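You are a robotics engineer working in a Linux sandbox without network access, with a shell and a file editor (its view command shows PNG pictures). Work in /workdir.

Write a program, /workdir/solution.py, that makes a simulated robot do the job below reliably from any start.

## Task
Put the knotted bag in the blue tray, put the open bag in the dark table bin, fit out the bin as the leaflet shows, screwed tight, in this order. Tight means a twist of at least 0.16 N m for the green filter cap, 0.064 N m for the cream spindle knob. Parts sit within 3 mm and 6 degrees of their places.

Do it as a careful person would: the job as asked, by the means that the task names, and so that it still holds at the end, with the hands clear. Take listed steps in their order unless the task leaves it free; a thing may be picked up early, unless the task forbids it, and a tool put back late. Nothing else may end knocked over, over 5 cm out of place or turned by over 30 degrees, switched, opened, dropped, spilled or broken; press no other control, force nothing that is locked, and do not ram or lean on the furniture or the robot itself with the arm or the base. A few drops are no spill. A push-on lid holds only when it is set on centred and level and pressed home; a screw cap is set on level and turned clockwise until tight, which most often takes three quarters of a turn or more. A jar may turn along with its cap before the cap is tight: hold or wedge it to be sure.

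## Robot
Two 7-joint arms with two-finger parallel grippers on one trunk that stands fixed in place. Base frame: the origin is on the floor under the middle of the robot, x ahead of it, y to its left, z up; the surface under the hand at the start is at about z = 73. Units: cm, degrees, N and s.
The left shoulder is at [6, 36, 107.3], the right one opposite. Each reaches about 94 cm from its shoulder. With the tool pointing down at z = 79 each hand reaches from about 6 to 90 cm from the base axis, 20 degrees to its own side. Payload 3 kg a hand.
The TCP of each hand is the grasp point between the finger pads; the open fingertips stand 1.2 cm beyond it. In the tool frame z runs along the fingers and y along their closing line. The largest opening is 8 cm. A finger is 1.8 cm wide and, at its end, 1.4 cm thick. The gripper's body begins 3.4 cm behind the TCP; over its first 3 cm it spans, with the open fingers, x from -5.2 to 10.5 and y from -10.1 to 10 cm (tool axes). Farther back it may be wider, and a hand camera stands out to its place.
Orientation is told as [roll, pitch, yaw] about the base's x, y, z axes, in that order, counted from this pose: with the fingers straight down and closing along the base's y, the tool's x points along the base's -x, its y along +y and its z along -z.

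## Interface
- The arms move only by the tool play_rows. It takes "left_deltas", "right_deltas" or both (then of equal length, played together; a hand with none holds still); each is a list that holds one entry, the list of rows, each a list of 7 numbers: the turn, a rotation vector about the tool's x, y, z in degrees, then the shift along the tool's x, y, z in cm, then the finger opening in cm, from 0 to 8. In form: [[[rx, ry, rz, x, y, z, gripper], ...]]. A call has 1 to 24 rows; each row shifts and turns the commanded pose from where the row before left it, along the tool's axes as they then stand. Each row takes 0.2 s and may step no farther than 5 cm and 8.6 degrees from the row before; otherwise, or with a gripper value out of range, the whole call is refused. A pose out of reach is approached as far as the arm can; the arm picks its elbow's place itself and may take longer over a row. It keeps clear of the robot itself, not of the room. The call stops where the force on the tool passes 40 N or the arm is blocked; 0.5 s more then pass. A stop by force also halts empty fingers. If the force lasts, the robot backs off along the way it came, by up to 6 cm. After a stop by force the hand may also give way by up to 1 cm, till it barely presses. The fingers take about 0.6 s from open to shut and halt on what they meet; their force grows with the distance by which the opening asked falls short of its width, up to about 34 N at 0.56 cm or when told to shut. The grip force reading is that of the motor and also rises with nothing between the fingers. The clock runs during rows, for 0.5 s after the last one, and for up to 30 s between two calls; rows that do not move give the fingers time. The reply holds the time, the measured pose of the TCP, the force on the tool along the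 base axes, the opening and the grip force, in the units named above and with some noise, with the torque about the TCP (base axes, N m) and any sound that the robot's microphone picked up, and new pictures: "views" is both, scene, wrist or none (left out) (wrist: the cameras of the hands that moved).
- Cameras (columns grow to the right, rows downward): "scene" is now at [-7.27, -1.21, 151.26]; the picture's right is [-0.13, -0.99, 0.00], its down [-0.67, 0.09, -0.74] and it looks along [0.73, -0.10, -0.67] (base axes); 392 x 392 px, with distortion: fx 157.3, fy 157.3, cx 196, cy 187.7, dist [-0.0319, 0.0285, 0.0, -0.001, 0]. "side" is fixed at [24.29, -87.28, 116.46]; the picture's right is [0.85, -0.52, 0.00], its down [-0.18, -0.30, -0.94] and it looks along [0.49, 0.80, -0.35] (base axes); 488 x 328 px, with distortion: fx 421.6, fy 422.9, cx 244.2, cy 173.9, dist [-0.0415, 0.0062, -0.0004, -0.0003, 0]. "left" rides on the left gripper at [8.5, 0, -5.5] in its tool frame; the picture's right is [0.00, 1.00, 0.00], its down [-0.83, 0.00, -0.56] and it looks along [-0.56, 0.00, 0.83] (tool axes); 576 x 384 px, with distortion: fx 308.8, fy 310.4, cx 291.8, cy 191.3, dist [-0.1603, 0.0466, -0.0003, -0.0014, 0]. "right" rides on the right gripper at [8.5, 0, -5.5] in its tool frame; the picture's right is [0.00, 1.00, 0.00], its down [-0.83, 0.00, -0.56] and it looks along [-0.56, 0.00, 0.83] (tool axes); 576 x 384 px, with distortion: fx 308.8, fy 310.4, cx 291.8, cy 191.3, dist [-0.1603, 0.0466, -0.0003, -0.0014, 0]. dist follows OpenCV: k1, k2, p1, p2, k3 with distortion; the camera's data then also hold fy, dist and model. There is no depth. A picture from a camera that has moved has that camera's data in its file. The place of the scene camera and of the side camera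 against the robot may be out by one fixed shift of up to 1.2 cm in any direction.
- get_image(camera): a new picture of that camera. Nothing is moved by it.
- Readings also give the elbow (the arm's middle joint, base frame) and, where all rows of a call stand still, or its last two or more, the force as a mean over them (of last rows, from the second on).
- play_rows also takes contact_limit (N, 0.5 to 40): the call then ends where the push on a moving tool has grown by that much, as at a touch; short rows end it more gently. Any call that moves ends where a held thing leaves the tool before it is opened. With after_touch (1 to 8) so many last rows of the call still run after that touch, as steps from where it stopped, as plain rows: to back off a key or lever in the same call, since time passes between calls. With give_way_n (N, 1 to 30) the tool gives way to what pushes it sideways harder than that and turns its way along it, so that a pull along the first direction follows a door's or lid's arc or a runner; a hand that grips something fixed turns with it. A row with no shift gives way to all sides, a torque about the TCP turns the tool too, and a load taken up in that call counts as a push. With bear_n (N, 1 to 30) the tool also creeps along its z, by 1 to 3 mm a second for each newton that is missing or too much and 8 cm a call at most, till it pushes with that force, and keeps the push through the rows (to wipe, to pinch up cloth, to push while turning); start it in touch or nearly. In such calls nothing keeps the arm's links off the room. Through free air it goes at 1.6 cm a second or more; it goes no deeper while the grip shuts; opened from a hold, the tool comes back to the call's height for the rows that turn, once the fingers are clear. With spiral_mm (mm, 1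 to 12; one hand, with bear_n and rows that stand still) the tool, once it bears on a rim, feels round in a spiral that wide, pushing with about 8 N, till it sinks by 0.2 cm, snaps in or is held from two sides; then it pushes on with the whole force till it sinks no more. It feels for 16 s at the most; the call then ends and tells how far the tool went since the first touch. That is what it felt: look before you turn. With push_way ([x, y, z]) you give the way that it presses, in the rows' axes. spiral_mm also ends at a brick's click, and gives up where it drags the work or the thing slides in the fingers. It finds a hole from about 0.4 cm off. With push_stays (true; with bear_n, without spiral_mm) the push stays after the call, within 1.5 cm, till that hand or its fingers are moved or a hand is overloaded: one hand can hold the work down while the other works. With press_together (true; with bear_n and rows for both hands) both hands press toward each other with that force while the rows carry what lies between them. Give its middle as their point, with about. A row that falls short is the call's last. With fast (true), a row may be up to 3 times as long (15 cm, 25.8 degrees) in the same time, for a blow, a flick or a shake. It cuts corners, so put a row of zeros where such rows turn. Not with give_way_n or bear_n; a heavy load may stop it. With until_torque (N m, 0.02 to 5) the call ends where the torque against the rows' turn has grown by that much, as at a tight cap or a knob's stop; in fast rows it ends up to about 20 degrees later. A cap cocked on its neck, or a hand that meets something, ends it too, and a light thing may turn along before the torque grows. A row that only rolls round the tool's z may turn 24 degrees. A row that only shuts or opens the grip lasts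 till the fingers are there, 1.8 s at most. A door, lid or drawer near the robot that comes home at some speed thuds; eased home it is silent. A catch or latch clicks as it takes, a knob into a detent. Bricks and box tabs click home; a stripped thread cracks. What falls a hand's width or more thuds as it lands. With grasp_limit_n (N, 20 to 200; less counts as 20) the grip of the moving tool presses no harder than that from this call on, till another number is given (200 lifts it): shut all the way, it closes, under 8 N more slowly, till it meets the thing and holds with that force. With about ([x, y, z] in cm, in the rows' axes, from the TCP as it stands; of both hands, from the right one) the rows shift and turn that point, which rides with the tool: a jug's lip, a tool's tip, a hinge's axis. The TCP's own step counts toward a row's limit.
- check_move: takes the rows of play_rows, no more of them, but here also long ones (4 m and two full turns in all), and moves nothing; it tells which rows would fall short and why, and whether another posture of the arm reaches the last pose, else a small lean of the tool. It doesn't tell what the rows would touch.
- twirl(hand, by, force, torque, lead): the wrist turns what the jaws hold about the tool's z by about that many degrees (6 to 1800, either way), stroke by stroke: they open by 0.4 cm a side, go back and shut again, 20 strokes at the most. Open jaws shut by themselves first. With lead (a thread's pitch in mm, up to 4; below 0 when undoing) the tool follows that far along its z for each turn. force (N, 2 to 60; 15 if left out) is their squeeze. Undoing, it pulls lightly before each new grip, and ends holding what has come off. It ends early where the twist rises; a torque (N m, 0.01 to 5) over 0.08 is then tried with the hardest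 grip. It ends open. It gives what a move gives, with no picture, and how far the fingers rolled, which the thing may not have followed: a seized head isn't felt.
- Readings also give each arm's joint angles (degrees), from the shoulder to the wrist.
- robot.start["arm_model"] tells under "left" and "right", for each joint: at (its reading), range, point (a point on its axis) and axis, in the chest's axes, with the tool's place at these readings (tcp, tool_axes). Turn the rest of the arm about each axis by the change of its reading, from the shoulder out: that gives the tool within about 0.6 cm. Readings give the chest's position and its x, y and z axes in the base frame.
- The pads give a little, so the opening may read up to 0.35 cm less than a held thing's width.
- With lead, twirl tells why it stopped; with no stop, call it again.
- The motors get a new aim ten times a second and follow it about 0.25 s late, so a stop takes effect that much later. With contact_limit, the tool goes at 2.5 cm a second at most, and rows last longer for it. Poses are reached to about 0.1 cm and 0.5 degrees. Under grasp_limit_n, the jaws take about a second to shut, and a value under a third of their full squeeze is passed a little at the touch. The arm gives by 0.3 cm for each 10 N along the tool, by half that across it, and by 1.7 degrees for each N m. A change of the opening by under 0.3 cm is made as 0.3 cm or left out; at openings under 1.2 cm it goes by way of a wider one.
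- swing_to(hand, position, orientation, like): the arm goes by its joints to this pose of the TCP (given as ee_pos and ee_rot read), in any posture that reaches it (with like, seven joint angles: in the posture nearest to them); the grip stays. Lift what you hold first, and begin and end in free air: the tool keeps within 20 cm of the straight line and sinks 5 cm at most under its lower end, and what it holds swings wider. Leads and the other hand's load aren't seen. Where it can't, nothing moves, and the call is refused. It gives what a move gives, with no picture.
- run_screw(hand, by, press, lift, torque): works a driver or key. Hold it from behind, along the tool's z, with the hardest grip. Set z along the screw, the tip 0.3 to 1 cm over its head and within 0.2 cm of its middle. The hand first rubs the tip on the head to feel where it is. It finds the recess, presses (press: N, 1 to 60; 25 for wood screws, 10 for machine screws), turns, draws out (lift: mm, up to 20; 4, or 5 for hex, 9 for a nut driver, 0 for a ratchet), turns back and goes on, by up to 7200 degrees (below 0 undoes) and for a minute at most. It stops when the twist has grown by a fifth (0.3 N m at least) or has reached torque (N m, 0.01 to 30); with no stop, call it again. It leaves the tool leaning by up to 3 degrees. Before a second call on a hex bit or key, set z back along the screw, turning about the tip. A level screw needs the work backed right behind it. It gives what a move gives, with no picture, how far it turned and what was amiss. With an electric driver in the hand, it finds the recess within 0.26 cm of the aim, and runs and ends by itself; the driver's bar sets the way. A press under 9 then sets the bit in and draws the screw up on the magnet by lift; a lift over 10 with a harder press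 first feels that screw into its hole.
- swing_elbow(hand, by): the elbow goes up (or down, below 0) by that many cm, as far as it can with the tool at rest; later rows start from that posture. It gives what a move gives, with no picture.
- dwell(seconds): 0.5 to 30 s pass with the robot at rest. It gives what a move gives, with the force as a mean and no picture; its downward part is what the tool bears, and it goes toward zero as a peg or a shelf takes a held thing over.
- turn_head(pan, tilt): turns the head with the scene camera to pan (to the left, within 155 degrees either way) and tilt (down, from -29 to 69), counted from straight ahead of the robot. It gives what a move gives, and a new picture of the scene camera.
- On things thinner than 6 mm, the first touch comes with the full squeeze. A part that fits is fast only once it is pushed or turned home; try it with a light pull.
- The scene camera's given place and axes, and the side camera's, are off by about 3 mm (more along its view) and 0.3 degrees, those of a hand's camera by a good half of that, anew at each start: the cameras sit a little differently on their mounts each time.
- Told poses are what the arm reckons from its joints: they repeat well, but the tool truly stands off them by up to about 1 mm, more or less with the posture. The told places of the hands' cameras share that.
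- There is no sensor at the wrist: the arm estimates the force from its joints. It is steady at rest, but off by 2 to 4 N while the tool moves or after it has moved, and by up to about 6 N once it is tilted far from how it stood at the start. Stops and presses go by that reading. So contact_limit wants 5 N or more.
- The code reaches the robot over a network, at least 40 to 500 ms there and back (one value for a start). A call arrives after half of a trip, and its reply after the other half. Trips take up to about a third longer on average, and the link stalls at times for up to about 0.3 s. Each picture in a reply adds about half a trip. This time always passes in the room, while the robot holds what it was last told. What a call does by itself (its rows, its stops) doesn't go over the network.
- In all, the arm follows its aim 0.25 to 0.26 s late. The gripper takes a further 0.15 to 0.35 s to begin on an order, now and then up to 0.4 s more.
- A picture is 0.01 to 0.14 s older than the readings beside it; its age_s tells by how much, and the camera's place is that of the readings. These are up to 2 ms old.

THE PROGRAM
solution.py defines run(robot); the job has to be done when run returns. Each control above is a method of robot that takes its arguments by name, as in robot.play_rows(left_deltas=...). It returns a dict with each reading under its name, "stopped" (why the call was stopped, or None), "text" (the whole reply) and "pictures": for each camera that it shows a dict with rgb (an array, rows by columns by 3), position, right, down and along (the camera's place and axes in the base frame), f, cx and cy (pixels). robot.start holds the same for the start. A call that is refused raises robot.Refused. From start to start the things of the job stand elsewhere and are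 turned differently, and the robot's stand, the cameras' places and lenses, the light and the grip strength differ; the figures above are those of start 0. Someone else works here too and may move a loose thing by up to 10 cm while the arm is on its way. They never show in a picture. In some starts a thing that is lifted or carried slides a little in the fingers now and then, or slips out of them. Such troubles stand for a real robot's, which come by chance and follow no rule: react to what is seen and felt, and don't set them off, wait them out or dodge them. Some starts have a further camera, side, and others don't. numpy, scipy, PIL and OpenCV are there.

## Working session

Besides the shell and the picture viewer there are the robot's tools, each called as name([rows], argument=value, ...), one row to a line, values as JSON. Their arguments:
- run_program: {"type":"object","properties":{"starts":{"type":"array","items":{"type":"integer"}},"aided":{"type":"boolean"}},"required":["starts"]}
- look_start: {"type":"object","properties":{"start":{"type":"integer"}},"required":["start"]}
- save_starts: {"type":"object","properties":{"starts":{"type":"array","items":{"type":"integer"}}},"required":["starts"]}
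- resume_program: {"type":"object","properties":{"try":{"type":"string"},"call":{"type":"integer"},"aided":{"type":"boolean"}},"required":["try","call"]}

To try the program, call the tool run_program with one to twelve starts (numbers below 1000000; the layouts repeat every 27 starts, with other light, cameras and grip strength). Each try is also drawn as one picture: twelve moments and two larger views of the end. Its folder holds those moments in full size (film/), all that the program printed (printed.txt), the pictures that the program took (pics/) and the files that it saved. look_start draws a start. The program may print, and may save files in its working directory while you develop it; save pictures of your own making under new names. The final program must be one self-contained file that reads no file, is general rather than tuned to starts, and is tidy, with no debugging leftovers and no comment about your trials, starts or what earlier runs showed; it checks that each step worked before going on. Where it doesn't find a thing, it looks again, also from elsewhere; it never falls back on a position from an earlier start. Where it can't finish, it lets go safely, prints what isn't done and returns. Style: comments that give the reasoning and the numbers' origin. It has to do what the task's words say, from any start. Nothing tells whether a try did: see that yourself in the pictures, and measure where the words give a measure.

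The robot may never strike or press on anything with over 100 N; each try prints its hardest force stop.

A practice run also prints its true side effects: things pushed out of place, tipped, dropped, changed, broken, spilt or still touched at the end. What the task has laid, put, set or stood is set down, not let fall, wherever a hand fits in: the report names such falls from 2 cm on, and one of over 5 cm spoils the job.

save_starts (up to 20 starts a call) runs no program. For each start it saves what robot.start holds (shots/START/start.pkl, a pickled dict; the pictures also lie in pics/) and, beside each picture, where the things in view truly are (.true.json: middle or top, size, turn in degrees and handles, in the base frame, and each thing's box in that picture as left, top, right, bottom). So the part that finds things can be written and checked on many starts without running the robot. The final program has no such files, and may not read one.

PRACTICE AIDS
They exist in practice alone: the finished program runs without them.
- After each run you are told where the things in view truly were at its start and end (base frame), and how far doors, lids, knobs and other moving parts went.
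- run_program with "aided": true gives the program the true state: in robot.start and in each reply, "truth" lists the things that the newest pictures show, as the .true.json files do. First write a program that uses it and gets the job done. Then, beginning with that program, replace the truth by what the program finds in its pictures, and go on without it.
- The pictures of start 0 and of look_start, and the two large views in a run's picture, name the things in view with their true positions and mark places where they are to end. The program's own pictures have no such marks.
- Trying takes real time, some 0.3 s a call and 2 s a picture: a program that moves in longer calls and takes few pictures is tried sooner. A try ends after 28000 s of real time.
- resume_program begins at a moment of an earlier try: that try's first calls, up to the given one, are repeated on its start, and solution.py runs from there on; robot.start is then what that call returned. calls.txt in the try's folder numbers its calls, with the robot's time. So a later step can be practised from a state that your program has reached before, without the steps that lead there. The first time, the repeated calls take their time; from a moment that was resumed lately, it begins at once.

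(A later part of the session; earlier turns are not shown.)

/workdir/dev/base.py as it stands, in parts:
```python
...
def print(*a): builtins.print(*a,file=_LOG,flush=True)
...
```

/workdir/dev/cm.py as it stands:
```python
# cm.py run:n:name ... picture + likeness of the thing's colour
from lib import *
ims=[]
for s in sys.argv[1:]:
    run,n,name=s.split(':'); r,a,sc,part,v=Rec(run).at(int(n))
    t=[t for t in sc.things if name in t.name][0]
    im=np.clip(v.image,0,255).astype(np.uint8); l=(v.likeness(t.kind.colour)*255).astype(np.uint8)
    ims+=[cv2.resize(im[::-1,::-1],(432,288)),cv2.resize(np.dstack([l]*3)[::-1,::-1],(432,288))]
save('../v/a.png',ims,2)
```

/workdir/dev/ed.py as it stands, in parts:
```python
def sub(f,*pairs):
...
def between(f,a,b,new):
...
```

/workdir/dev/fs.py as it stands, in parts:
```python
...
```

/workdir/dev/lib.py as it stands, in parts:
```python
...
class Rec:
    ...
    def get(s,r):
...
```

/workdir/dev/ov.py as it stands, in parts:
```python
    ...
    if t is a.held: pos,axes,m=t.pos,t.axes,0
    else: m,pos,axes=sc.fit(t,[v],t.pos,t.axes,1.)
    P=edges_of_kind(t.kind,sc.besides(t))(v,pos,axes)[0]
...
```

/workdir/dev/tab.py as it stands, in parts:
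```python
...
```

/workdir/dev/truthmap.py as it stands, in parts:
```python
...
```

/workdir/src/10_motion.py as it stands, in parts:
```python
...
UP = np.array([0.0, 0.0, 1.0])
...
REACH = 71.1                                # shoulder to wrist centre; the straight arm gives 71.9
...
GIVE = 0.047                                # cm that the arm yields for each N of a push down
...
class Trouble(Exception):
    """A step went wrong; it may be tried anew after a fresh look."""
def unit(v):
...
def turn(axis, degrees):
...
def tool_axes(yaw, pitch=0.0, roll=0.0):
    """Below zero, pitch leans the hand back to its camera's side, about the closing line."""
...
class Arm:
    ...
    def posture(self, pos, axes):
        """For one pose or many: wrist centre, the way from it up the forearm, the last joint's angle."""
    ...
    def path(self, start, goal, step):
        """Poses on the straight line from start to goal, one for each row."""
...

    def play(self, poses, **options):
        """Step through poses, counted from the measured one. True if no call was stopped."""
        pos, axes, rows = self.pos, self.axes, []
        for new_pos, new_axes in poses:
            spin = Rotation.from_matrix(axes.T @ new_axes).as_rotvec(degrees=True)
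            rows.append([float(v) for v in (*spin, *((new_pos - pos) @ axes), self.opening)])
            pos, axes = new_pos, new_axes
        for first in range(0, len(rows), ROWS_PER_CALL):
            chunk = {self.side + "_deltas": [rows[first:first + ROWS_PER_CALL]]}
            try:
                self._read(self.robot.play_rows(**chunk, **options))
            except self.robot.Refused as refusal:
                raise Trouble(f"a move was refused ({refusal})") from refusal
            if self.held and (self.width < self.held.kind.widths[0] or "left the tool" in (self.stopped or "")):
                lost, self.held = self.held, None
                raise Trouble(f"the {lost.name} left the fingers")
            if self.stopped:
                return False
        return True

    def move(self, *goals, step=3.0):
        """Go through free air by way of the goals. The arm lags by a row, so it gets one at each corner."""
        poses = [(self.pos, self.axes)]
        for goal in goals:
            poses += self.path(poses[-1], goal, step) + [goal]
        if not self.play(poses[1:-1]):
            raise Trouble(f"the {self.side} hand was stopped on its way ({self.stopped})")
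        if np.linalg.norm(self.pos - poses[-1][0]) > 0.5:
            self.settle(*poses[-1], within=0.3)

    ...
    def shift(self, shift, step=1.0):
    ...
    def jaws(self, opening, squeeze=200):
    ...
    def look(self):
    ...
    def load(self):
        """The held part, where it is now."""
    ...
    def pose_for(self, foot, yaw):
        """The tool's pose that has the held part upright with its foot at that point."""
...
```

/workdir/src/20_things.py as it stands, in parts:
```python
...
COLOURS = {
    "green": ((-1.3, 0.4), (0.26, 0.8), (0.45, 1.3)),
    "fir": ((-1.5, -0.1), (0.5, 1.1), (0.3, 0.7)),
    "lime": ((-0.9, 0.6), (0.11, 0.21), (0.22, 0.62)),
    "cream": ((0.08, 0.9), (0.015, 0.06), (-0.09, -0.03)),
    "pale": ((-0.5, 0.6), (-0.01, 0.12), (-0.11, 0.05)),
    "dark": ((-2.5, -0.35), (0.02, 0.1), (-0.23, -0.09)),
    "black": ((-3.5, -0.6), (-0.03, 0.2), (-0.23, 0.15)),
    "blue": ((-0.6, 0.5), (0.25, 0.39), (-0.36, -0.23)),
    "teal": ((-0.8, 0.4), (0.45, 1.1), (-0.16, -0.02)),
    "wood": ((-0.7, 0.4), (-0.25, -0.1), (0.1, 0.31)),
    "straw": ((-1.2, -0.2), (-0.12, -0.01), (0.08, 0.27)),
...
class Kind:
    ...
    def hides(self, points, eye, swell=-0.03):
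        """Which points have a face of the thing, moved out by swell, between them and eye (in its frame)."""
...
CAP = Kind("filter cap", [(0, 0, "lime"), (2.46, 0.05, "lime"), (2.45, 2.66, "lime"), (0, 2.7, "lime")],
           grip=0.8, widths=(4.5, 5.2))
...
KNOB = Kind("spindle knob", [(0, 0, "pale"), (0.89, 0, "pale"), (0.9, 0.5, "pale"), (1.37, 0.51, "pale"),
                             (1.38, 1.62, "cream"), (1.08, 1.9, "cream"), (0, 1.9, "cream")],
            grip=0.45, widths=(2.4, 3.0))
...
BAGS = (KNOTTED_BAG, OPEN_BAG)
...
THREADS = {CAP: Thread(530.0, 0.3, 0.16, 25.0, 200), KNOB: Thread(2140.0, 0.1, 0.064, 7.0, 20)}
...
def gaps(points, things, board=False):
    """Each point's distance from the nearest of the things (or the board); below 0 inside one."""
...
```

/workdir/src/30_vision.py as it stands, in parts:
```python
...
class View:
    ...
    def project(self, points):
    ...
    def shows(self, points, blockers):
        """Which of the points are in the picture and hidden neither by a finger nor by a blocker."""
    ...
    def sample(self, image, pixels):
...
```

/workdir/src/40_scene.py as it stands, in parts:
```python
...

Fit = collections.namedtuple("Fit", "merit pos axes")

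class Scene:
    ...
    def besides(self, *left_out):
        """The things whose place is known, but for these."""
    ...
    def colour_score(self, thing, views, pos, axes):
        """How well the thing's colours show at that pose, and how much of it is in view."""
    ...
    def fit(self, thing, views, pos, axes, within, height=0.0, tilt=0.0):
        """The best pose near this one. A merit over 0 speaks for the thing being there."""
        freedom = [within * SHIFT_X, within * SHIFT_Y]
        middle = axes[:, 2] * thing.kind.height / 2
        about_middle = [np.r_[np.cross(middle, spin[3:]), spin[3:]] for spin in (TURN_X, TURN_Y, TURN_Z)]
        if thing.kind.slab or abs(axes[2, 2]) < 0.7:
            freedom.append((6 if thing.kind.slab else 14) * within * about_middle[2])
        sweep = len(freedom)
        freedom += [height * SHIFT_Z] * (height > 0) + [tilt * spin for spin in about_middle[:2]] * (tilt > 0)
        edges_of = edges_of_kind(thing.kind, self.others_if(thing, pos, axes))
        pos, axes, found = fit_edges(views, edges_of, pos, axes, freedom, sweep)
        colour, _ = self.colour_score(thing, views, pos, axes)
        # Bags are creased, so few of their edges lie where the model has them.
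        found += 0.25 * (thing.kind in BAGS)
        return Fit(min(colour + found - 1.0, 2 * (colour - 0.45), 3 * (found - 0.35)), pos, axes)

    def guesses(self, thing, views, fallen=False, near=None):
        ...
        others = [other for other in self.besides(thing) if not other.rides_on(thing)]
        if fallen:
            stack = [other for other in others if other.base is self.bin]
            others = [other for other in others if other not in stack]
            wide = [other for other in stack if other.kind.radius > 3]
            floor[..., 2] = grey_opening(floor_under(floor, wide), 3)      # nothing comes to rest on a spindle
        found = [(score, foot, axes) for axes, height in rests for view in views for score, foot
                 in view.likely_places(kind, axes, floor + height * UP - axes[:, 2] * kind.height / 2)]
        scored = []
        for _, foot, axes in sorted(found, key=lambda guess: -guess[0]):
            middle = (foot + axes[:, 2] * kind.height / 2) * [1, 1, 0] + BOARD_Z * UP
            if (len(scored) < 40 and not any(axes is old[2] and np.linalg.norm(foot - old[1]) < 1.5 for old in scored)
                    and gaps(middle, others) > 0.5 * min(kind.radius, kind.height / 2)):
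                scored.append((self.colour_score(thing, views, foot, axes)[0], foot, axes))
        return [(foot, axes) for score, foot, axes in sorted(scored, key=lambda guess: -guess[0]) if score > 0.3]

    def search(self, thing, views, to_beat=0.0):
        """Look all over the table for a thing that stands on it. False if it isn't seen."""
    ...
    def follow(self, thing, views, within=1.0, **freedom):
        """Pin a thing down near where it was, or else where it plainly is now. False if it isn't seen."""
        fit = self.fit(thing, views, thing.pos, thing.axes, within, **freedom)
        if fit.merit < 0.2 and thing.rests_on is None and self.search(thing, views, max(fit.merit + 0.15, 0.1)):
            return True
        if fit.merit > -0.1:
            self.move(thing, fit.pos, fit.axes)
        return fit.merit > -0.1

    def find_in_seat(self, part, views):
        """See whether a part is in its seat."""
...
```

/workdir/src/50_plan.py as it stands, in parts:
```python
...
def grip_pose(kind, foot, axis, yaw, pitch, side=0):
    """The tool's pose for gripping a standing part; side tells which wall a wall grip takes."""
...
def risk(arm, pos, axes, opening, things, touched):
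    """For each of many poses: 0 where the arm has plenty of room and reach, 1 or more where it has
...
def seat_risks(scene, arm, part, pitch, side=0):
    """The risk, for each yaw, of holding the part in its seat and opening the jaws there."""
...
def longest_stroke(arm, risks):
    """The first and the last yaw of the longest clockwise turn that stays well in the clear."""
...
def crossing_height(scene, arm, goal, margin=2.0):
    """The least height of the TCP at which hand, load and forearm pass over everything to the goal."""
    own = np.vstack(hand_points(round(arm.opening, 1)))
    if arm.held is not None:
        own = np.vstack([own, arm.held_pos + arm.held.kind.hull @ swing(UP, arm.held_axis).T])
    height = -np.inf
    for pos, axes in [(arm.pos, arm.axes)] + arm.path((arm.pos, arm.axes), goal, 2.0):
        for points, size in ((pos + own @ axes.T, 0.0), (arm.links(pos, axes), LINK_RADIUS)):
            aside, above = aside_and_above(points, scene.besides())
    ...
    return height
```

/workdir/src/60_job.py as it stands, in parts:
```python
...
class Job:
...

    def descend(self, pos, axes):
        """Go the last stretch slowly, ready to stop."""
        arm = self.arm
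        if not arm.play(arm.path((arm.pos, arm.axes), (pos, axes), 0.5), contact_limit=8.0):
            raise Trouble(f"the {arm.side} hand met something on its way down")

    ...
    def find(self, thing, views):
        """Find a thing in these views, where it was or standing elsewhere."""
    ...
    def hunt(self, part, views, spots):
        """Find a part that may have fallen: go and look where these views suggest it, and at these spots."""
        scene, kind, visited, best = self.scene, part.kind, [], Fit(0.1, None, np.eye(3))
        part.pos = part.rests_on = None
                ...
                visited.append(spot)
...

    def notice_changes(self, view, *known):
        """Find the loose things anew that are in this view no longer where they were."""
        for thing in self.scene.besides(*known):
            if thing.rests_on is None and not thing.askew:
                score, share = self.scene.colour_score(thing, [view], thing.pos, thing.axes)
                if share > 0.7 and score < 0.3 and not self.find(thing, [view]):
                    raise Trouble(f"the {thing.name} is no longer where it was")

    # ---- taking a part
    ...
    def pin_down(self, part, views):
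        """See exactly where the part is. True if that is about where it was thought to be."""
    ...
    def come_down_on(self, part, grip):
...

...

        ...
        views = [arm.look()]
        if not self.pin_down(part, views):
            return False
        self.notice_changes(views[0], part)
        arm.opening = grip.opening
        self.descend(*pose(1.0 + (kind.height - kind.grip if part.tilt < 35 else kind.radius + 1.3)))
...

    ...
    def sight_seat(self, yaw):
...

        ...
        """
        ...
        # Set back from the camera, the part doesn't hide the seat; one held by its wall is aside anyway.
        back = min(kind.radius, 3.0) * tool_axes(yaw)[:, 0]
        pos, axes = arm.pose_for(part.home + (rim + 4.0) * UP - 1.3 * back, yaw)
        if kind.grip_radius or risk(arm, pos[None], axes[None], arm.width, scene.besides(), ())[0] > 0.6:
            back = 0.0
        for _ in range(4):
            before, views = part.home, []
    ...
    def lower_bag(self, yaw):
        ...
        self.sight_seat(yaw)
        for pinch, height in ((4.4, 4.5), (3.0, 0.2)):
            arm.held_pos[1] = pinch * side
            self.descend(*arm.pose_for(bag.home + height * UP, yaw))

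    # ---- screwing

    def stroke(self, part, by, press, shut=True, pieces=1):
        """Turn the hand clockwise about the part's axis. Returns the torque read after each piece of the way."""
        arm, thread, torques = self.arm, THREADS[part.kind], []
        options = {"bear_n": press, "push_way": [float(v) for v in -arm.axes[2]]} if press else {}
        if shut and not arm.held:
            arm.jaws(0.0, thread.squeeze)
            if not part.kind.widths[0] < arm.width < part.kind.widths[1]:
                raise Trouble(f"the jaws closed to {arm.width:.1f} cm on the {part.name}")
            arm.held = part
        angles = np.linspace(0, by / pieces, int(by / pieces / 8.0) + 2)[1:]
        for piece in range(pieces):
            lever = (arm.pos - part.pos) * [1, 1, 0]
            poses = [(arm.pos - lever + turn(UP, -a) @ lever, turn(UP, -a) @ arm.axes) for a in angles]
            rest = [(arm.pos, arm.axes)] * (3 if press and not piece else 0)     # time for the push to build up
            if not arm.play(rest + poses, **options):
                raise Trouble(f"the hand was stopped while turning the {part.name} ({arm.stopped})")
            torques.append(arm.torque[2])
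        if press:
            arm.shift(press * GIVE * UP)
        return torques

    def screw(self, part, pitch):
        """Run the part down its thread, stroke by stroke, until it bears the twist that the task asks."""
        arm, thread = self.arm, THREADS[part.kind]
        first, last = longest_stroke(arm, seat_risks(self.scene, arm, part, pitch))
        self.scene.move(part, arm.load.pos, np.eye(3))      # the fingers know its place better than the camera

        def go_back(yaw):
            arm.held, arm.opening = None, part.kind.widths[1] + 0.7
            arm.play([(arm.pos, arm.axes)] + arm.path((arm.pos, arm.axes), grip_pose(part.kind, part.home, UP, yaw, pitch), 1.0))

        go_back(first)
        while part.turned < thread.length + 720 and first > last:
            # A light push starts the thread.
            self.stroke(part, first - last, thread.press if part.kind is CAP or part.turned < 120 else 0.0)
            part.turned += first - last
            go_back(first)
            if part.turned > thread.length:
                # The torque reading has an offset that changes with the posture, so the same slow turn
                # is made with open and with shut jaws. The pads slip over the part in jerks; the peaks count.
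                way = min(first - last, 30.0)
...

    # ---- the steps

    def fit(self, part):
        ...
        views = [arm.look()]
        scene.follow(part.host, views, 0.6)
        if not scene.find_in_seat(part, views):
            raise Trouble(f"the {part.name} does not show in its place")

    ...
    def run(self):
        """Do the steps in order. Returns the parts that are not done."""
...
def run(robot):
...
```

View /workdir/v/a.png

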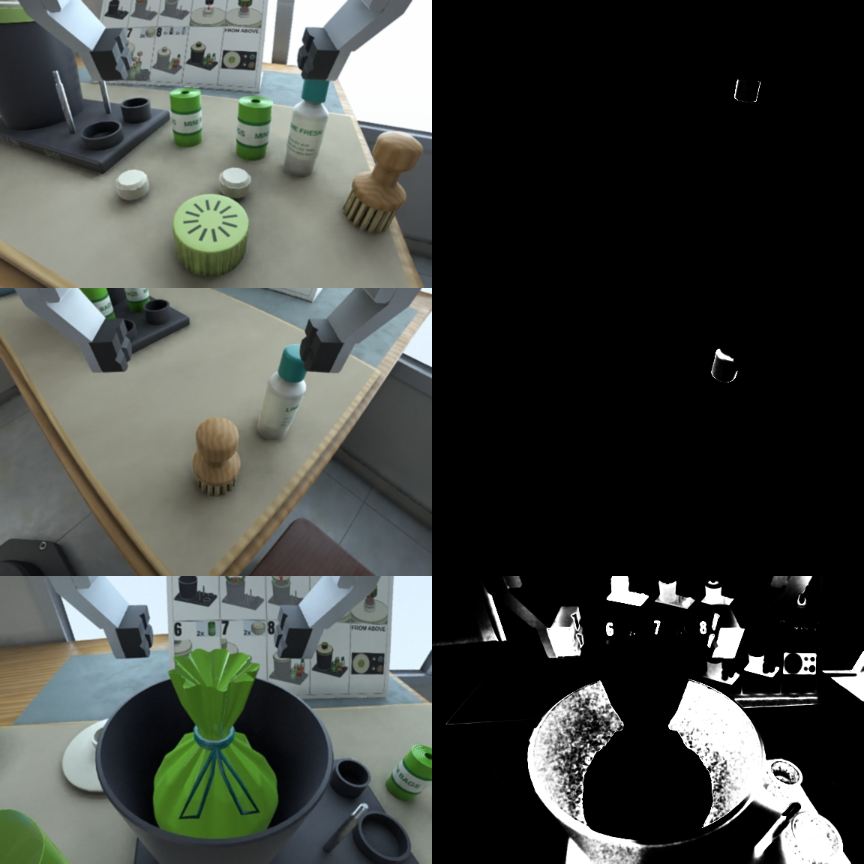

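```bash
cd /workdir/dev && cat > t18.py <<'E'
# tone percentiles per colour and colour scores over all recorded views (things where the scene has them)
from lib import *
from multiprocessing import Pool
def one(run):
    D=collections.defaultdict(list); S=collections.defaultdict(list)
    R=Rec(run)
    for r in R.rec:
        if r['step'] is None: continue
        if run=='020_start10' and r['n']>660 or run=='020_start5' and r['n']>855: continue
        r,a,sc,part,v=R.get(r)
        for t in sc.besides():
            P,N,A,C=t.kind.paint; W=t.pos+P@t.axes.T
            k=v.shows(W,sc.besides(t))&((unit(v.eye-W)*(N@t.axes.T)).sum(1)>.35)&~t.kind.hides(P,(v.eye-t.pos)@t.axes)&(A>.4)
            for c in set(C):
              for top in (0,1):
                q=k&(C==c)&((N[:,2]>.7)==top)
                if q.sum()>1: D[(t.name,str(c),top)].append(np.median(v.sample(v.tones,v.project(W[q])[None])[0],axis=0))
            s,sh=sc.colour_score(t,[v],t.pos,t.axes)
            if sh>.5: S[t.name].append((s,run,r['n']))
    return D,S
if __name__=='__main__':
    D=collections.defaultdict(list); S=collections.defaultdict(list)
    for d,s in Pool(4).map(one,sys.argv[1:]):
        for k in d: D[k]+=d[k]
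        for k in s: S[k]+=s[k]
    for k in sorted(D,key=lambda k:k[1]):
        if len(D[k])>8: print(*k,len(D[k]),*[' '.join(f'{x:.2f}' for x in c)+' |' for c in np.percentile(D[k],[2,50,98],axis=0).T],COLOURS[k[1]])
    for k in S: s=sorted(S[k]); print(k,len(s),np.percentile([x[0] for x in s],[2,10,50]),*[f'{a:.2f}@{b[4:]}:{c}' for a,b,c in s[:3]])
E
nproc; time python t18.py 020_start{5,26,3,13,22,10,9,17} 019_start{0,6,8,12} | sed 's/0\././g'
```

```text
2
bin black 0 355 -1.79 -1.06 -.41 | -.01 .06 .22 | -.23 -.16 .26 | ((-3.5, -.6), (-.03, .2), (-.23, .15))
bin black 1 21 -1.13 -.97 -.41 | .05 .08 .09 | -.18 -.17 -.16 | ((-3.5, -.6), (-.03, .2), (-.23, .15))
tray blue 1 252 -.67 -.30 .49 | .24 .33 .36 | -.33 -.30 -.21 | ((-.6, .5), (.25, .39), (-.36, -.23))
lid cream 1 361 .13 .37 .62 | .03 .04 .05 | -.07 -.05 -.04 | ((.08, .9), (.015, .06), (-.09, -.03))
spindle knob cream 1 470 -.06 .34 .53 | .00 .03 .05 | -.07 -.05 -.01 | ((.08, .9), (.015, .06), (-.09, -.03))
bin dark 1 579 -.96 -.69 -.21 | .03 .06 .08 | -.20 -.18 -.14 | ((-2.5, -.35), (.02, .1), (-.23, -.09))
filter dark 0 84 -1.79 -1.33 -.74 | -.01 .05 .08 | -.20 -.12 -.03 | ((-2.5, -.35), (.02, .1), (-.23, -.09))
filter dark 1 95 -1.04 -.81 -.54 | .05 .07 .09 | -.18 -.16 -.15 | ((-2.5, -.35), (.02, .1), (-.23, -.09))
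bag roll fir 0 613 -1.33 -.70 -.01 | .22 .50 .90 | .12 .40 .59 | ((-1.5, -.1), (.5, 1.1), (.3, .7))
knotted bag green 0 318 -.57 -.29 .07 | .28 .43 .47 | -.20 .85 1.11 | ((-1.3, .4), (.26, .8), (.45, 1.3))
knotted bag green 1 235 -.52 -.13 .21 | .32 .43 .47 | .43 .80 .97 | ((-1.3, .4), (.26, .8), (.45, 1.3))
open bag green 0 136 -.67 -.32 .09 | .30 .35 .40 | .65 .78 .93 | ((-1.3, .4), (.26, .8), (.45, 1.3))
open bag green 1 74 -.17 .28 .67 | .33 .39 .41 | .60 .80 .86 | ((-1.3, .4), (.26, .8), (.45, 1.3))
bag roll green 0 694 -1.29 -.79 -.04 | .38 .55 .62 | .53 .88 1.06 | ((-1.3, .4), (.26, .8), (.45, 1.3))
bag roll green 1 547 -1.05 -.33 .06 | .21 .52 .60 | .17 .69 .96 | ((-1.3, .4), (.26, .8), (.45, 1.3))
rim ring lime 0 399 -.68 -.23 .34 | .08 .16 .19 | .10 .42 .58 | ((-.9, .6), (.11, .21), (.22, .62))
rim ring lime 1 161 -.73 .11 .40 | .02 .17 .18 | .21 .39 .43 | ((-.9, .6), (.11, .21), (.22, .62))
filter cap lime 0 159 -.69 -.25 .24 | .11 .17 .19 | .32 .42 .49 | ((-.9, .6), (.11, .21), (.22, .62))
filter cap lime 1 132 -.08 .06 .39 | .14 .18 .19 | .17 .39 .43 | ((-.9, .6), (.11, .21), (.22, .62))
open bag pale 1 107 -1.73 -.38 -.02 | .00 .11 .38 | -.06 .18 .81 | ((-.5, .6), (-.01, .12), (-.11, .05))
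lid pale 0 347 -.60 -.11 .44 | -.01 .02 .15 | -.05 .01 .39 | ((-.5, .6), (-.01, .12), (-.11, .05))
bag roll pale 0 602 -.60 -.04 .75 | .03 .08 .20 | -.10 -.05 .07 | ((-.5, .6), (-.01, .12), (-.11, .05))
spindle knob pale 0 365 -.58 -.14 .35 | -.03 .02 .07 | -.08 -.00 .09 | ((-.5, .6), (-.01, .12), (-.11, .05))
scent bottle pale 0 215 -.38 -.07 .44 | .00 .05 .08 | -.10 -.06 .03 | ((-.5, .6), (-.01, .12), (-.11, .05))
brush straw 0 116 -1.02 -.61 -.03 | -.09 -.04 .00 | .13 .19 .26 | ((-1.2, -.2), (-.12, -.01), (.08, .27))
scent bottle teal 0 127 -1.05 -.70 -.13 | .38 .80 .97 | -.11 -.05 -.02 | ((-.8, .4), (.45, 1.1), (-.16, -.02))
scent bottle teal 1 125 -.62 -.30 .06 | .36 .84 1.07 | -.14 -.12 -.11 | ((-.8, .4), (.45, 1.1), (-.16, -.02))
brush wood 0 198 -.67 -.24 .17 | -.21 -.18 -.11 | .17 .23 .28 | ((-.7, .4), (-.25, -.1), (.1, .31))
brush wood 1 176 -.45 -.10 .25 | -.19 -.17 -.11 | .08 .22 .26 | ((-.7, .4), (-.25, -.1), (.1, .31))
bin 337 [.49 .6  .79] .38@start5:95 .40@start13:159 .42@start10:177
knotted bag 210 [.48 .59 .73] .40@start26:236 .40@start5:708 .42@start12:218
open bag 98 [.65 .66 .81] .64@start3:13 .65@start26:13 .65@start13:13
lid 286 [.61 .67 .76] .51@start0:609 .55@start12:214 .58@start6:283
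rim ring 137 [.69 .75 .86] .23@start6:47 .63@start26:71 .67@start6:285
bag roll 601 [.34 .62 .8 ] .05@start5:647 .07@start5:623 .16@start26:631
spindle knob 450 [.2  .68 .81] -.13@start0:390 .03@start0:738 .04@start0:578
tray 25 [.8  .81 .84] .80@start8:20 .80@start22:21 .81@start3:20
filter cap 146 [.55 .77 .94] .47@start3:107 .48@start12:375 .53@start13:87
scent bottle 166 [.3  .47 .8 ] .24@start5:134 .28@start5:121 .29@start10:645
brush 153 [.48 .66 .79] .35@start6:331 .42@start22:409 .45@start13:602
filter 98 [.49 .66 .85] .23@start8:131 .36@start8:146 .50@start10:76
real	1m46.101s
user	3m17.326s
sys	0m3.220s
```

```bash
cd /workdir && for f in runs/0{14,15,18,19,20}_*/log.txt; do grep -H -B3 "left the fingers\|SLIDE" $f | grep -v "^--" | sed 's/runs.//; s/.log.txt//; s/  */ /g' | cut -c1-210; done | grep -v "fit \|knob" | head -60
```

```text
014_start6-[98 199s] sight_seat
014_start6-[99 202s] . r 11 [ 73.82 -18.01 96.91] [ -0.4 9.9 -100.1] F [ 0.2 -0.2 1. ] T [0.09, 0.08, -0.11] w 2.92
014_start6-[100 204s] . r 11 [ 73.42 -3.13 100.01] [ 0.1 9.9 -81.3] F [-0.3 1.6 1.3] T [-0.14, -0.09, 0.1] w 0.0 heard: thud stopped in row 9 (right hand): the held thing left the tool; the commanded pose is no
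014_start6:[100 204s] TROUBLE the filter left the fingers
014_start6- if not self.play(poses[1:]):
014_start6- ~~~~~~~~~^^^^^^^^^^^
014_start6- File "solution.py", line 140, in play
014_start6: raise Slipped(f"the {self.held.name} left the fingers")
014_start6:<run_path>.Slipped: the filter left the fingers
015_start8-[925 1386s] insert
015_start8-[925 1386s] sight_seat
015_start8-[926 1388s] . r 7 [ 62.59 -21.84 89.99] [ 0.1 -0.5 90.1] F [-0.5 0.8 -1.3] T [-0.15, -0.29, -0.24] w 0.0 stopped in row 6 (right hand): the held thing left the tool; the commanded pose is now the mea
015_start8:[926 1388s] TROUBLE the brush left the fingers
015_start8- if not self.play(poses[1:]):
015_start8- ~~~~~~~~~^^^^^^^^^^^
015_start8- File "solution.py", line 140, in play
015_start8: raise Slipped(f"the {self.held.name} left the fingers")
015_start8:<run_path>.Slipped: the brush left the fingers
019_start8-[109 208s] . r 1 [ 84.29 -14.12 76.26] [ 0.3 -15.3 4.9] F [ 0. 0.4 -1. ] T [-0.19, -0.23, -0.29] w 2.92 grasp_l=200
019_start8-[109 208s] sight_seat
019_start8-[110 211s] . r 19 [ 84.32 -14.12 95.41] [ 0.3 -15.2 4.9] F [ 1.1 -0.3 -1. ] T [-0.19, -0.03, -0.2] w 0.0 heard: thud stopped in row 9 (right hand): the held thing left the tool; the commanded pose is
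019_start8:[110 211s] TROUBLE the filter left the fingers
020_start10-[202 438s] . r 6 [ 62.45 -14.69 75.53] [ 0.2 30.1 164.8] F [ 0.4 -2. -0.5] T [0.06, -0.13, 0.21] w 5.59 contact=8.0
020_start10-[203 440s] . r 1 [ 62.45 -14.67 75.56] [ -0.2 30. 164.6] F [ 0.8 -2.1 -0.8] T [0.06, -0.16, 0.1] w 2.71 grasp_l=200
020_start10-[203 440s] sight_seat
020_start10-[666 1374s] . r 1 [ 64.62 -35.82 80.21] [-0.2 0.2 45. ] F [ 0.5 0.5 -1.6] T [-0.04, -0.09, 0.09] w 5.7
020_start10-[667 1376s] . r 1 [ 64.63 -35.82 80.21] [-0.2 0.2 45. ] F [ 0.7 0.5 -1.5] T [-0.06, -0.07, 0.09] w 2.81 grasp_l=200
020_start10-[667 1376s] sight_seat
020_start10:[668 1379s] SLIDE brush [11.79 -6.09 14.05] pitch 0.4 tilt 97 at [ 65.3 -38.4 75.7] Fz -1.1
020_start10-[668 1379s] . r 20 [ 67.02 -24.97 92.08] [ 0. 0.4 55.5] F [ 0.4 -0.5 -1.1] T [0.07, 0.03, 0.0] w 0.0 heard: thud stopped in row 11 (right hand): the held thing left the tool; the commanded pose is n
020_start10:[668 1379s] TROUBLE the brush left the fingers
020_start22-[93 200s] held filter d [-0. 0. 0.01] tilt 0.0 TRUE d [-0.02 0.01 -0.08] 0
020_start22-[94 202s] . r 1 [73.24 3.49 95.56] [ -0.1 -15.1 0.2] F [ 0.2 -0.1 0.5] T [-0.05, -0.07, -0.09] w 2.9
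020_start22:[95 204s] SLIDE filter [0.12 0.09 0.23] pitch -15.1 tilt 0 at [73.2 3.5 92.9] Fz 1.1
020_start26-[623 1116s] . r 1 [81.6 -1.64 83.67] [ -0.1 -29.7 84.7] F [-4. 0.9 1.5] T [0.3, 0.06, -0.23] w 2.51 grasp_l=20
020_start26-[624 1118s] . r 1 [81.67 -1.62 83.68] [ 0. -29.8 81.8] F [ 2.3 2.5 -0.1] T [0.26, 0.33, -0.15] w 2.47
020_start26-[625 1120s] . r 1 [81.71 -1.6 83.72] [ 0.1 -29.9 78.1] F [0.9 7.1 0. ] T [0.08, 0.22, -0.2] w 2.39
020_start5-[78 180s] . l 5 [87.56 22.78 77.34] [ 0.2 -30.1 -50.2] F [ 0.9 -1.5 -0.4] T [-0.02, 0.2, -0.05] w 6.69 contact=8.0
020_start5-[79 182s] . l 1 [87.56 22.8 77.29] [ 0.2 -30.1 -50.2] F [ 0.8 -0.9 -1.4] T [-0.15, 0.1, -0.03] w 3.83 grasp_l=200
020_start5-[79 182s] sight_seat
020_start5:[80 186s] SLIDE lid [ 0.43 -0.02 0.12] pitch -30.0 tilt 2 at [80. 6.3 96.3] Fz -1.5
```

```bash
cd /workdir && cat > /tmp/e.py <<'E'
exec(open('/workdir/dev/ed.py').read())
sub('src/20_things.py','"green": ((-1.3, 0.4),','"green": ((-1.5, 0.7),','"blue": ((-0.6, 0.5), (0.25, 0.39), (-0.36, -0.23))','"blue": ((-0.8, 0.6), (0.24, 0.39), (-0.36, -0.21))',
 '"teal": ((-0.8, 0.4), (0.45, 1.1), (-0.16, -0.02))','"teal": ((-1.4, 0.4), (0.42, 1.2), (-0.16, -0.01))','"wood": ((-0.7, 0.4)','"wood": ((-0.9, 0.4)',
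 '"dark": ((-2.5, -0.35), (0.02, 0.1), (-0.23, -0.09))','"dark": ((-2.5, -0.3), (0.01, 0.1), (-0.23, -0.08))')
sub('src/40_scene.py','"merit pos axes")','"merit pos axes edges")',
 '''        found += 0.25 * (thing.kind in BAGS)
        return Fit(min(colour + found - 1.0, 2 * (colour - 0.45), 3 * (found - 0.35)), pos, axes)''',
 '''        shape = found + 0.25 * (thing.kind in BAGS)
        return Fit(min(colour + shape - 1.0, 2 * (colour - 0.45), 3 * (shape - 0.35)), pos, axes, found)''',
 '''        if fit.merit < 0.2 and thing.rests_on is None and self.search(thing, views, max(fit.merit + 0.15, 0.1)):
            return True
        if fit.merit > -0.1:
            self.move(thing, fit.pos, fit.axes)
        return fit.merit > -0.1
''','''        merit = max(fit.merit, fit.edges - 0.6)     # where it was before, its edges alone are proof
        if merit < 0.2 and thing.rests_on is None and self.search(thing, views, max(merit + 0.15, 0.1)):
            return True
        if merit > -0.1:
            self.move(thing, fit.pos, fit.axes)
        return merit > -0.1
''',
'''        scored = []
''','''        scored, count = [], collections.Counter()
''',
'''            if (len(scored) < 40 and not any(axes is old[2] and np.linalg.norm(foot - old[1]) < 1.5 for old in scored)
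                    and gaps(middle, others) > 0.5 * min(kind.radius, kind.height / 2)):
''','''            if (count[round(axes[2, 2])] < 30
                    and not any(axes is old[2] and np.linalg.norm(foot - old[1]) < 1.5 for old in scored)
                    and gaps(middle, others) > 0.5 * min(kind.radius, kind.height / 2)):
                count[round(axes[2, 2])] += 1
''')
sub('src/10_motion.py','''    def play(self, poses, **options):''','''    def drawn_in(self, pos, axes):
        """The pose, shifted toward the shoulder as far as it is out of reach."""
        inward = self.shoulder - self.posture(pos, axes)[0]
        return pos + unit(inward * [1, 1, 0]) * max(np.linalg.norm(inward) - REACH, 0.0), axes

    def play(self, poses, **options):''',
'''        if not self.play(poses[1:-1]):''','''        if not self.play([self.drawn_in(*pose) for pose in poses[1:-2]] + poses[-1:]):''')
sub('src/50_plan.py','''    for pos, axes in [(arm.pos, arm.axes)] + arm.path((arm.pos, arm.axes), goal, 2.0):
''','''    for pose in [(arm.pos, arm.axes)] + arm.path((arm.pos, arm.axes), goal, 2.0):
        pos, axes = arm.drawn_in(*pose)
''')
sub('src/60_job.py','Fit(0.1, None, np.eye(3))','Fit(0.15, None, np.eye(3), 0.0)',
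'''        """Find the loose things anew that are in this view no longer where they were."""
        for thing in self.scene.besides(*known):
            if thing.rests_on is None and not thing.askew:
                score, share = self.scene.colour_score(thing, [view], thing.pos, thing.axes)
                if share > 0.7 and score < 0.3 and not self.find(thing, [view]):
                    raise Trouble(f"the {thing.name} is no longer where it was")
''','''        """Find the loose things anew that are in this view no longer where they were. True if there are any."""
        changed = False
        for thing in self.scene.besides(*known):
            if thing.rests_on is None and not thing.askew:
                before = thing.pos
                score, share = self.scene.colour_score(thing, [view], thing.pos, thing.axes)
                if share > 0.7 and score < 0.3 and self.find(thing, [view]):
                    changed |= np.linalg.norm(thing.pos - before) > 1.0
        return changed
''',
'''        if not self.pin_down(part, views):
            return False
        self.notice_changes(views[0], part)
''','''        if not self.pin_down(part, views) or self.notice_changes(views[0], part):
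            return False
''',
'''        back = min(kind.radius, 3.0) * tool_axes(yaw)[:, 0]
        pos, axes = arm.pose_for(part.home + (rim + 4.0) * UP - 1.3 * back, yaw)
        if kind.grip_radius or risk(arm, pos[None], axes[None], arm.width, scene.besides(), ())[0] > 0.6:
            back = 0.0
''','''        for share in (0.0,) if kind.grip_radius else (1.0, 0.5, 0.0):
            back = share * min(kind.radius, 3.0) * tool_axes(yaw)[:, 0]
            foot = part.home + (rim + 3.0) * UP - 1.3 * back
            pos, axes = arm.pose_for(foot, yaw)
            if (risk(arm, pos[None], axes[None], arm.width, scene.besides(), ())[0] < 0.6
                    and gaps(foot + kind.hull, scene.besides()).min() > 0.3):
                break
''',
'''        for pinch, height in ((4.4, 4.5), (3.0, 0.2)):
            arm.held_pos[1] = pinch * side
            self.descend(*arm.pose_for(bag.home + height * UP, yaw))
''','''        for pinch, height in ((4.4, 4.5), (3.0, 0.2)):
            arm.held_pos[1] = pinch * side
            self.descend(*arm.pose_for(bag.home + height * UP, yaw), may_touch=1.5)
''',
'''    def descend(self, pos, axes):
        """Go the last stretch slowly, ready to stop."""
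        arm = self.arm
        if not arm.play(arm.path((arm.pos, arm.axes), (pos, axes), 0.5), contact_limit=8.0):
''','''    def descend(self, pos, axes, may_touch=0.0):
        """Go the last stretch slowly, ready to stop. Within may_touch of the end, a touch is no trouble."""
        arm = self.arm
        free = arm.play(arm.path((arm.pos, arm.axes), (pos, axes), 0.5), contact_limit=8.0)
        if not free and np.linalg.norm(pos - arm.pos) > may_touch:
''',
'''        scene.follow(part.host, views, 0.6)
        if not scene.find_in_seat(part, views):
''','''        if not (scene.find_in_seat(part, views) or scene.follow(part.base, views) and scene.find_in_seat(part, views)):
''')
between('src/60_job.py','    def stroke(','    # ---- the steps','''    def stroke(self, part, by, press, shut=True, pieces=1):
        """Turn the hand clockwise about the part's axis. Returns torques and openings after each piece of the way."""
        arm, thread, readings = self.arm, THREADS[part.kind], []
        options = {"bear_n": press, "push_way": [float(v) for v in -arm.axes[2]]} if press else {}
        if shut and not arm.held:
            arm.jaws(0.0, thread.squeeze)
            if not part.kind.widths[0] < arm.width < part.kind.widths[1]:
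                raise Trouble(f"the jaws closed to {arm.width:.1f} cm on the {part.name}")
            arm.held = part
        angles = np.linspace(0, by / pieces, int(by / pieces / 8.0) + 2)[1:]
        for piece in range(pieces):
            lever = (arm.pos - part.pos) * [1, 1, 0]
            poses = [(arm.pos - lever + turn(UP, -a) @ lever, turn(UP, -a) @ arm.axes) for a in angles]
            rest = [(arm.pos, arm.axes)] * (3 if press and not piece else 0)     # time for the push to build up
            if not arm.play(rest + poses, **options):
                raise Trouble(f"the hand was stopped while turning the {part.name} ({arm.stopped})")
            readings.append((arm.torque[2], arm.width))
        if press:
            arm.shift(press * GIVE * UP)
        return np.transpose(readings)

    def screw(self, part, pitch):
        """Run the part down its thread, stroke by stroke, until it bears the twist that the task asks."""
        scene, arm, thread = self.scene, self.arm, THREADS[part.kind]
        first, last = longest_stroke(arm, seat_risks(scene, arm, part, pitch))
        scene.move(part, arm.load.pos, np.eye(3))      # the fingers know its place better than the camera

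        def go_back():
            arm.held, arm.opening = None, part.kind.widths[1] + 0.7
            here = arm.pos, arm.axes
            arm.play([here] + arm.path(here, grip_pose(part.kind, part.home, UP, first, pitch), 1.0))

        for count in itertools.count(1):
            if first <= last or part.turned > thread.length + 720:
                part.turned = 0.0
                raise Trouble(f"the {part.name} does not get tight")
            go_back()
            if count % 15 == 0:
                # Many short strokes can walk the loose bin along the pads.
                fit = scene.fit(part, [arm.look()], part.home, np.eye(3), 0.7)
                if fit.edges > 0.6 and np.linalg.norm(fit.pos - part.home) > 0.3:
                    scene.move(part, part.pos + fit.pos - part.home, np.eye(3))
                    go_back()
            # A light push starts the thread.
            self.stroke(part, first - last, thread.press if part.kind is CAP or part.turned < 120 else 0.0)
            part.turned += first - last
            if part.turned > thread.length:
                # The torque reading has an offset that changes with the posture, so the same slow turn
                # is made with open and with shut jaws. The pads slip over the part in jerks; the peaks count.
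                way = min(first - last, 30.0)
                go_back()
                idle, _ = self.stroke(part, way, 0.0, shut=False, pieces=6)
                go_back()
                loaded, widths = self.stroke(part, way, thread.press * (part.kind is CAP), pieces=6)
                part.turned += way
                twist = np.mean(np.sort(loaded)[-3:] - np.sort(idle)[-3:])
                # That reading is only good to 0.1 N m. The knob gives a second sign: where it stands still,
                # its corners force the slipping jaws apart, and the pads slip at over twice its twist.
                if twist > thread.twist + 0.1 or part.kind is KNOB and np.ptp(widths) > 0.07:
                    return

''')
E
python /tmp/e.py && sed -i 's/m,pos,axes=sc.fit/m,pos,axes,_=sc.fit/' dev/ov.py && cat > dev/t19.py <<'E'
# phantoms: follow() for things believed 3..10 cm from where they are; counts wrong acceptances
from lib import *
from multiprocessing import Pool
def one(run):
    R=Rec(run); rng=np.random.default_rng(0); out=[]
    for r in R.rec:
        if r['step'] is None or r['n']>600 and run[-2:] in('10','t5'): continue
        r,a,sc,part,v=R.get(r)
        t=part.host.base if a.held else part
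        if t.pos is None or t.rests_on is not None or np.linalg.norm((a.pos-(part.home if a.held else t.pos))[:2])>8: continue
        p0,a0=t.pos,t.axes
        for k in range(2):
            ang=rng.uniform(0,6.3); d=rng.uniform(1.5,10)*np.array([np.cos(ang),np.sin(ang),0])
            sc.move(t,p0+d,a0); f=sc.fit(t,[v],t.pos,t.axes,1.,height=.15); ok=sc.follow(t,[v],height=.15)
            out.append((t.name,ok,np.linalg.norm(t.pos-p0),f.merit,f.edges,run,r['n'],np.linalg.norm(d))); sc.move(t,p0,a0)
    return out
if __name__=='__main__':
    O=sum(Pool(2).map(one,sys.argv[1:]),[])
    for n in sorted({o[0] for o in O}):
        o=[x for x in O if x[0]==n]; bad=[x for x in o if x[1] and x[2]>.7]
        print(n,len(o),'found',sum(x[1] and x[2]<=.7 for x in o),'lost',sum(not x[1] for x in o),'WRONG',len(bad),*[f'{x[5][9:]}:{x[6]} e{x[2]:.1f} m{x[3]:.2f} ed{x[4]:.2f};' for x in bad[:6]])
E
cd dev; time python t19.py 020_start{5,26,3,13,22,10}
```

```text
bag roll 48 found 46 lost 2 WRONG 0
bin 246 found 63 lost 157 WRONG 26 5:232 e0.8 m0.00 ed0.36; 5:234 e0.7 m0.31 ed0.55; 5:253 e2.1 m-0.31 ed0.25; 5:253 e2.1 m-0.51 ed0.18; 26:40 e1.1 m-0.07 ed0.33; 26:678 e49.1 m-0.45 ed0.25;
brush 16 found 16 lost 0 WRONG 0
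filter 24 found 24 lost 0 WRONG 0
filter cap 28 found 26 lost 2 WRONG 0
lid 28 found 26 lost 0 WRONG 2 5:75 e0.8 m-1.05 ed0.00; 5:75 e0.8 m-0.47 ed0.19;
open bag 24 found 24 lost 0 WRONG 0
rim ring 24 found 16 lost 8 WRONG 0
scent bottle 16 found 16 lost 0 WRONG 0
spindle knob 54 found 54 lost 0 WRONG 0
tray 24 found 2 lost 0 WRONG 22 5:20 e2.1 m-0.13 ed0.31; 5:20 e1.6 m0.45 ed0.63; 5:22 e1.8 m-0.74 ed0.38; 5:22 e1.8 m-0.66 ed0.13; 26:23 e1.3 m0.69 ed0.87; 26:25 e4.2 m-0.74 ed0.21;
real	4m26.792s
user	7m55.874s
sys	0m26.365s
```

```bash
cd /workdir/dev && python cm.py 020_start5:20:tray 020_start26:23:tray 020_start26:25:tray 2>&1 | tail -3; python fs.py ../runs/020_start{5,26,3,13,22,10}
```

```text
bag roll leave 16 merit .51/.69 edges .74/.85 err .10/.20 z .00
bag roll survey 20 merit -.39/.44 edges .31/.68 err .33/2.00 z .00
bag roll take 36 merit .12/.71 edges .71/.83 err .04/.18 z .00
bin leave 61 merit -.08/.39 edges .47/.68 err .12/.51 z -.03
bin seat:bag roll 24 merit .29/.47 edges .61/.75 err .08/.13 z -.05
bin seat:brush 11 merit .63/.70 edges .75/.83 err .05/.10 z -.00
bin seat:open bag 12 merit .35/.41 edges .65/.69 err .10/.18 z .00
bin seat:rim ring 17 merit -.47/.19 edges .51/.64 err .08/.19 z -.01
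bin seat:scent bottle 10 merit .31/.50 edges .72/.81 err .04/.09 z -.03
bin seat:spindle knob 26 merit -.10/.28 edges .55/.76 err .08/.19 z -.06
bin survey 15 merit .28/.38 edges .49/.58 err .15/.25 z .00
bin take 12 merit .23/.37 edges .61/.68 err .10/.20 z .00
brush leave 12 merit .45/.57 edges .67/.75 err .13/.19 z .05
brush survey 6 merit .43/.53 edges .66/.71 err .12/.19 z .00
brush take 23 merit .34/.47 edges .62/.72 err .09/.15 z -.01
filter leave 7 merit .70/.75 edges .78/.82 err .12/.26 z .04
filter survey 6 merit .68/.75 edges .83/.89 err .16/.29 z .00
filter take 18 merit .24/.60 edges .80/.91 err .06/.15 z .02
filter cap leave 7 merit .51/.66 edges .67/.72 err .12/.26 z -.04
filter cap survey 6 merit .76/.80 edges .81/.85 err .13/.21 z .00
filter cap take 20 merit .02/.58 edges .60/.76 err .07/.20 z -.04
knotted bag leave 6 merit .36/.42 edges .40/.45 err .15/.21 z .01
lid leave 19 merit .26/.51 edges .56/.80 err .07/.23 z .02
lid seat:filter 12 merit .27/.44 edges .68/.77 err .04/.10 z -.00
lid seat:filter cap 12 merit .31/.48 edges .72/.80 err .05/.08 z -.01
lid survey 6 merit .47/.51 edges .71/.77 err .18/.27 z .00
lid take 20 merit .25/.47 edges .71/.79 err .04/.20 z .00
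open bag leave 6 merit .40/.43 edges .34/.38 err .20/.32 z .02
open bag survey 7 merit -.05/.32 edges .20/.34 err .42/1.94 z .00
open bag take 18 merit .38/.45 edges .25/.32 err .27/.39 z -.02
rim ring leave 13 merit -1.05/-.18 edges .00/.40 err .12/.35 z .08
rim ring seat:lid 12 merit -.08/.19 edges .32/.58 err .14/.28 z .08
rim ring survey 6 merit .07/.53 edges .37/.66 err .22/.34 z .42
rim ring take 19 merit -.25/.48 edges .27/.65 err .15/.63 z .49
scent bottle leave 20 merit -.42/.56 edges .25/.78 err .15/.36 z .08
scent bottle survey 6 merit .44/.64 edges .68/.80 err .13/.21 z .00
scent bottle take 22 merit -.49/.29 edges .39/.83 err .15/1.45 z -.00
spindle knob leave 28 merit .31/.61 edges .54/.79 err .12/.28 z .00
spindle knob survey 18 merit .44/.52 edges .59/.68 err .16/.28 z .00
spindle knob take 47 merit .38/.64 edges .66/.83 err .07/.14 z -.02
tray leave 21 merit .20/.35 edges .54/.66 err .24/.40 z .13
tray seat:knotted bag 12 merit .64/.75 edges .86/.96 err .14/.25 z .11
tray survey 18 merit .50/.56 edges .56/.64 err .20/.27 z .00
```

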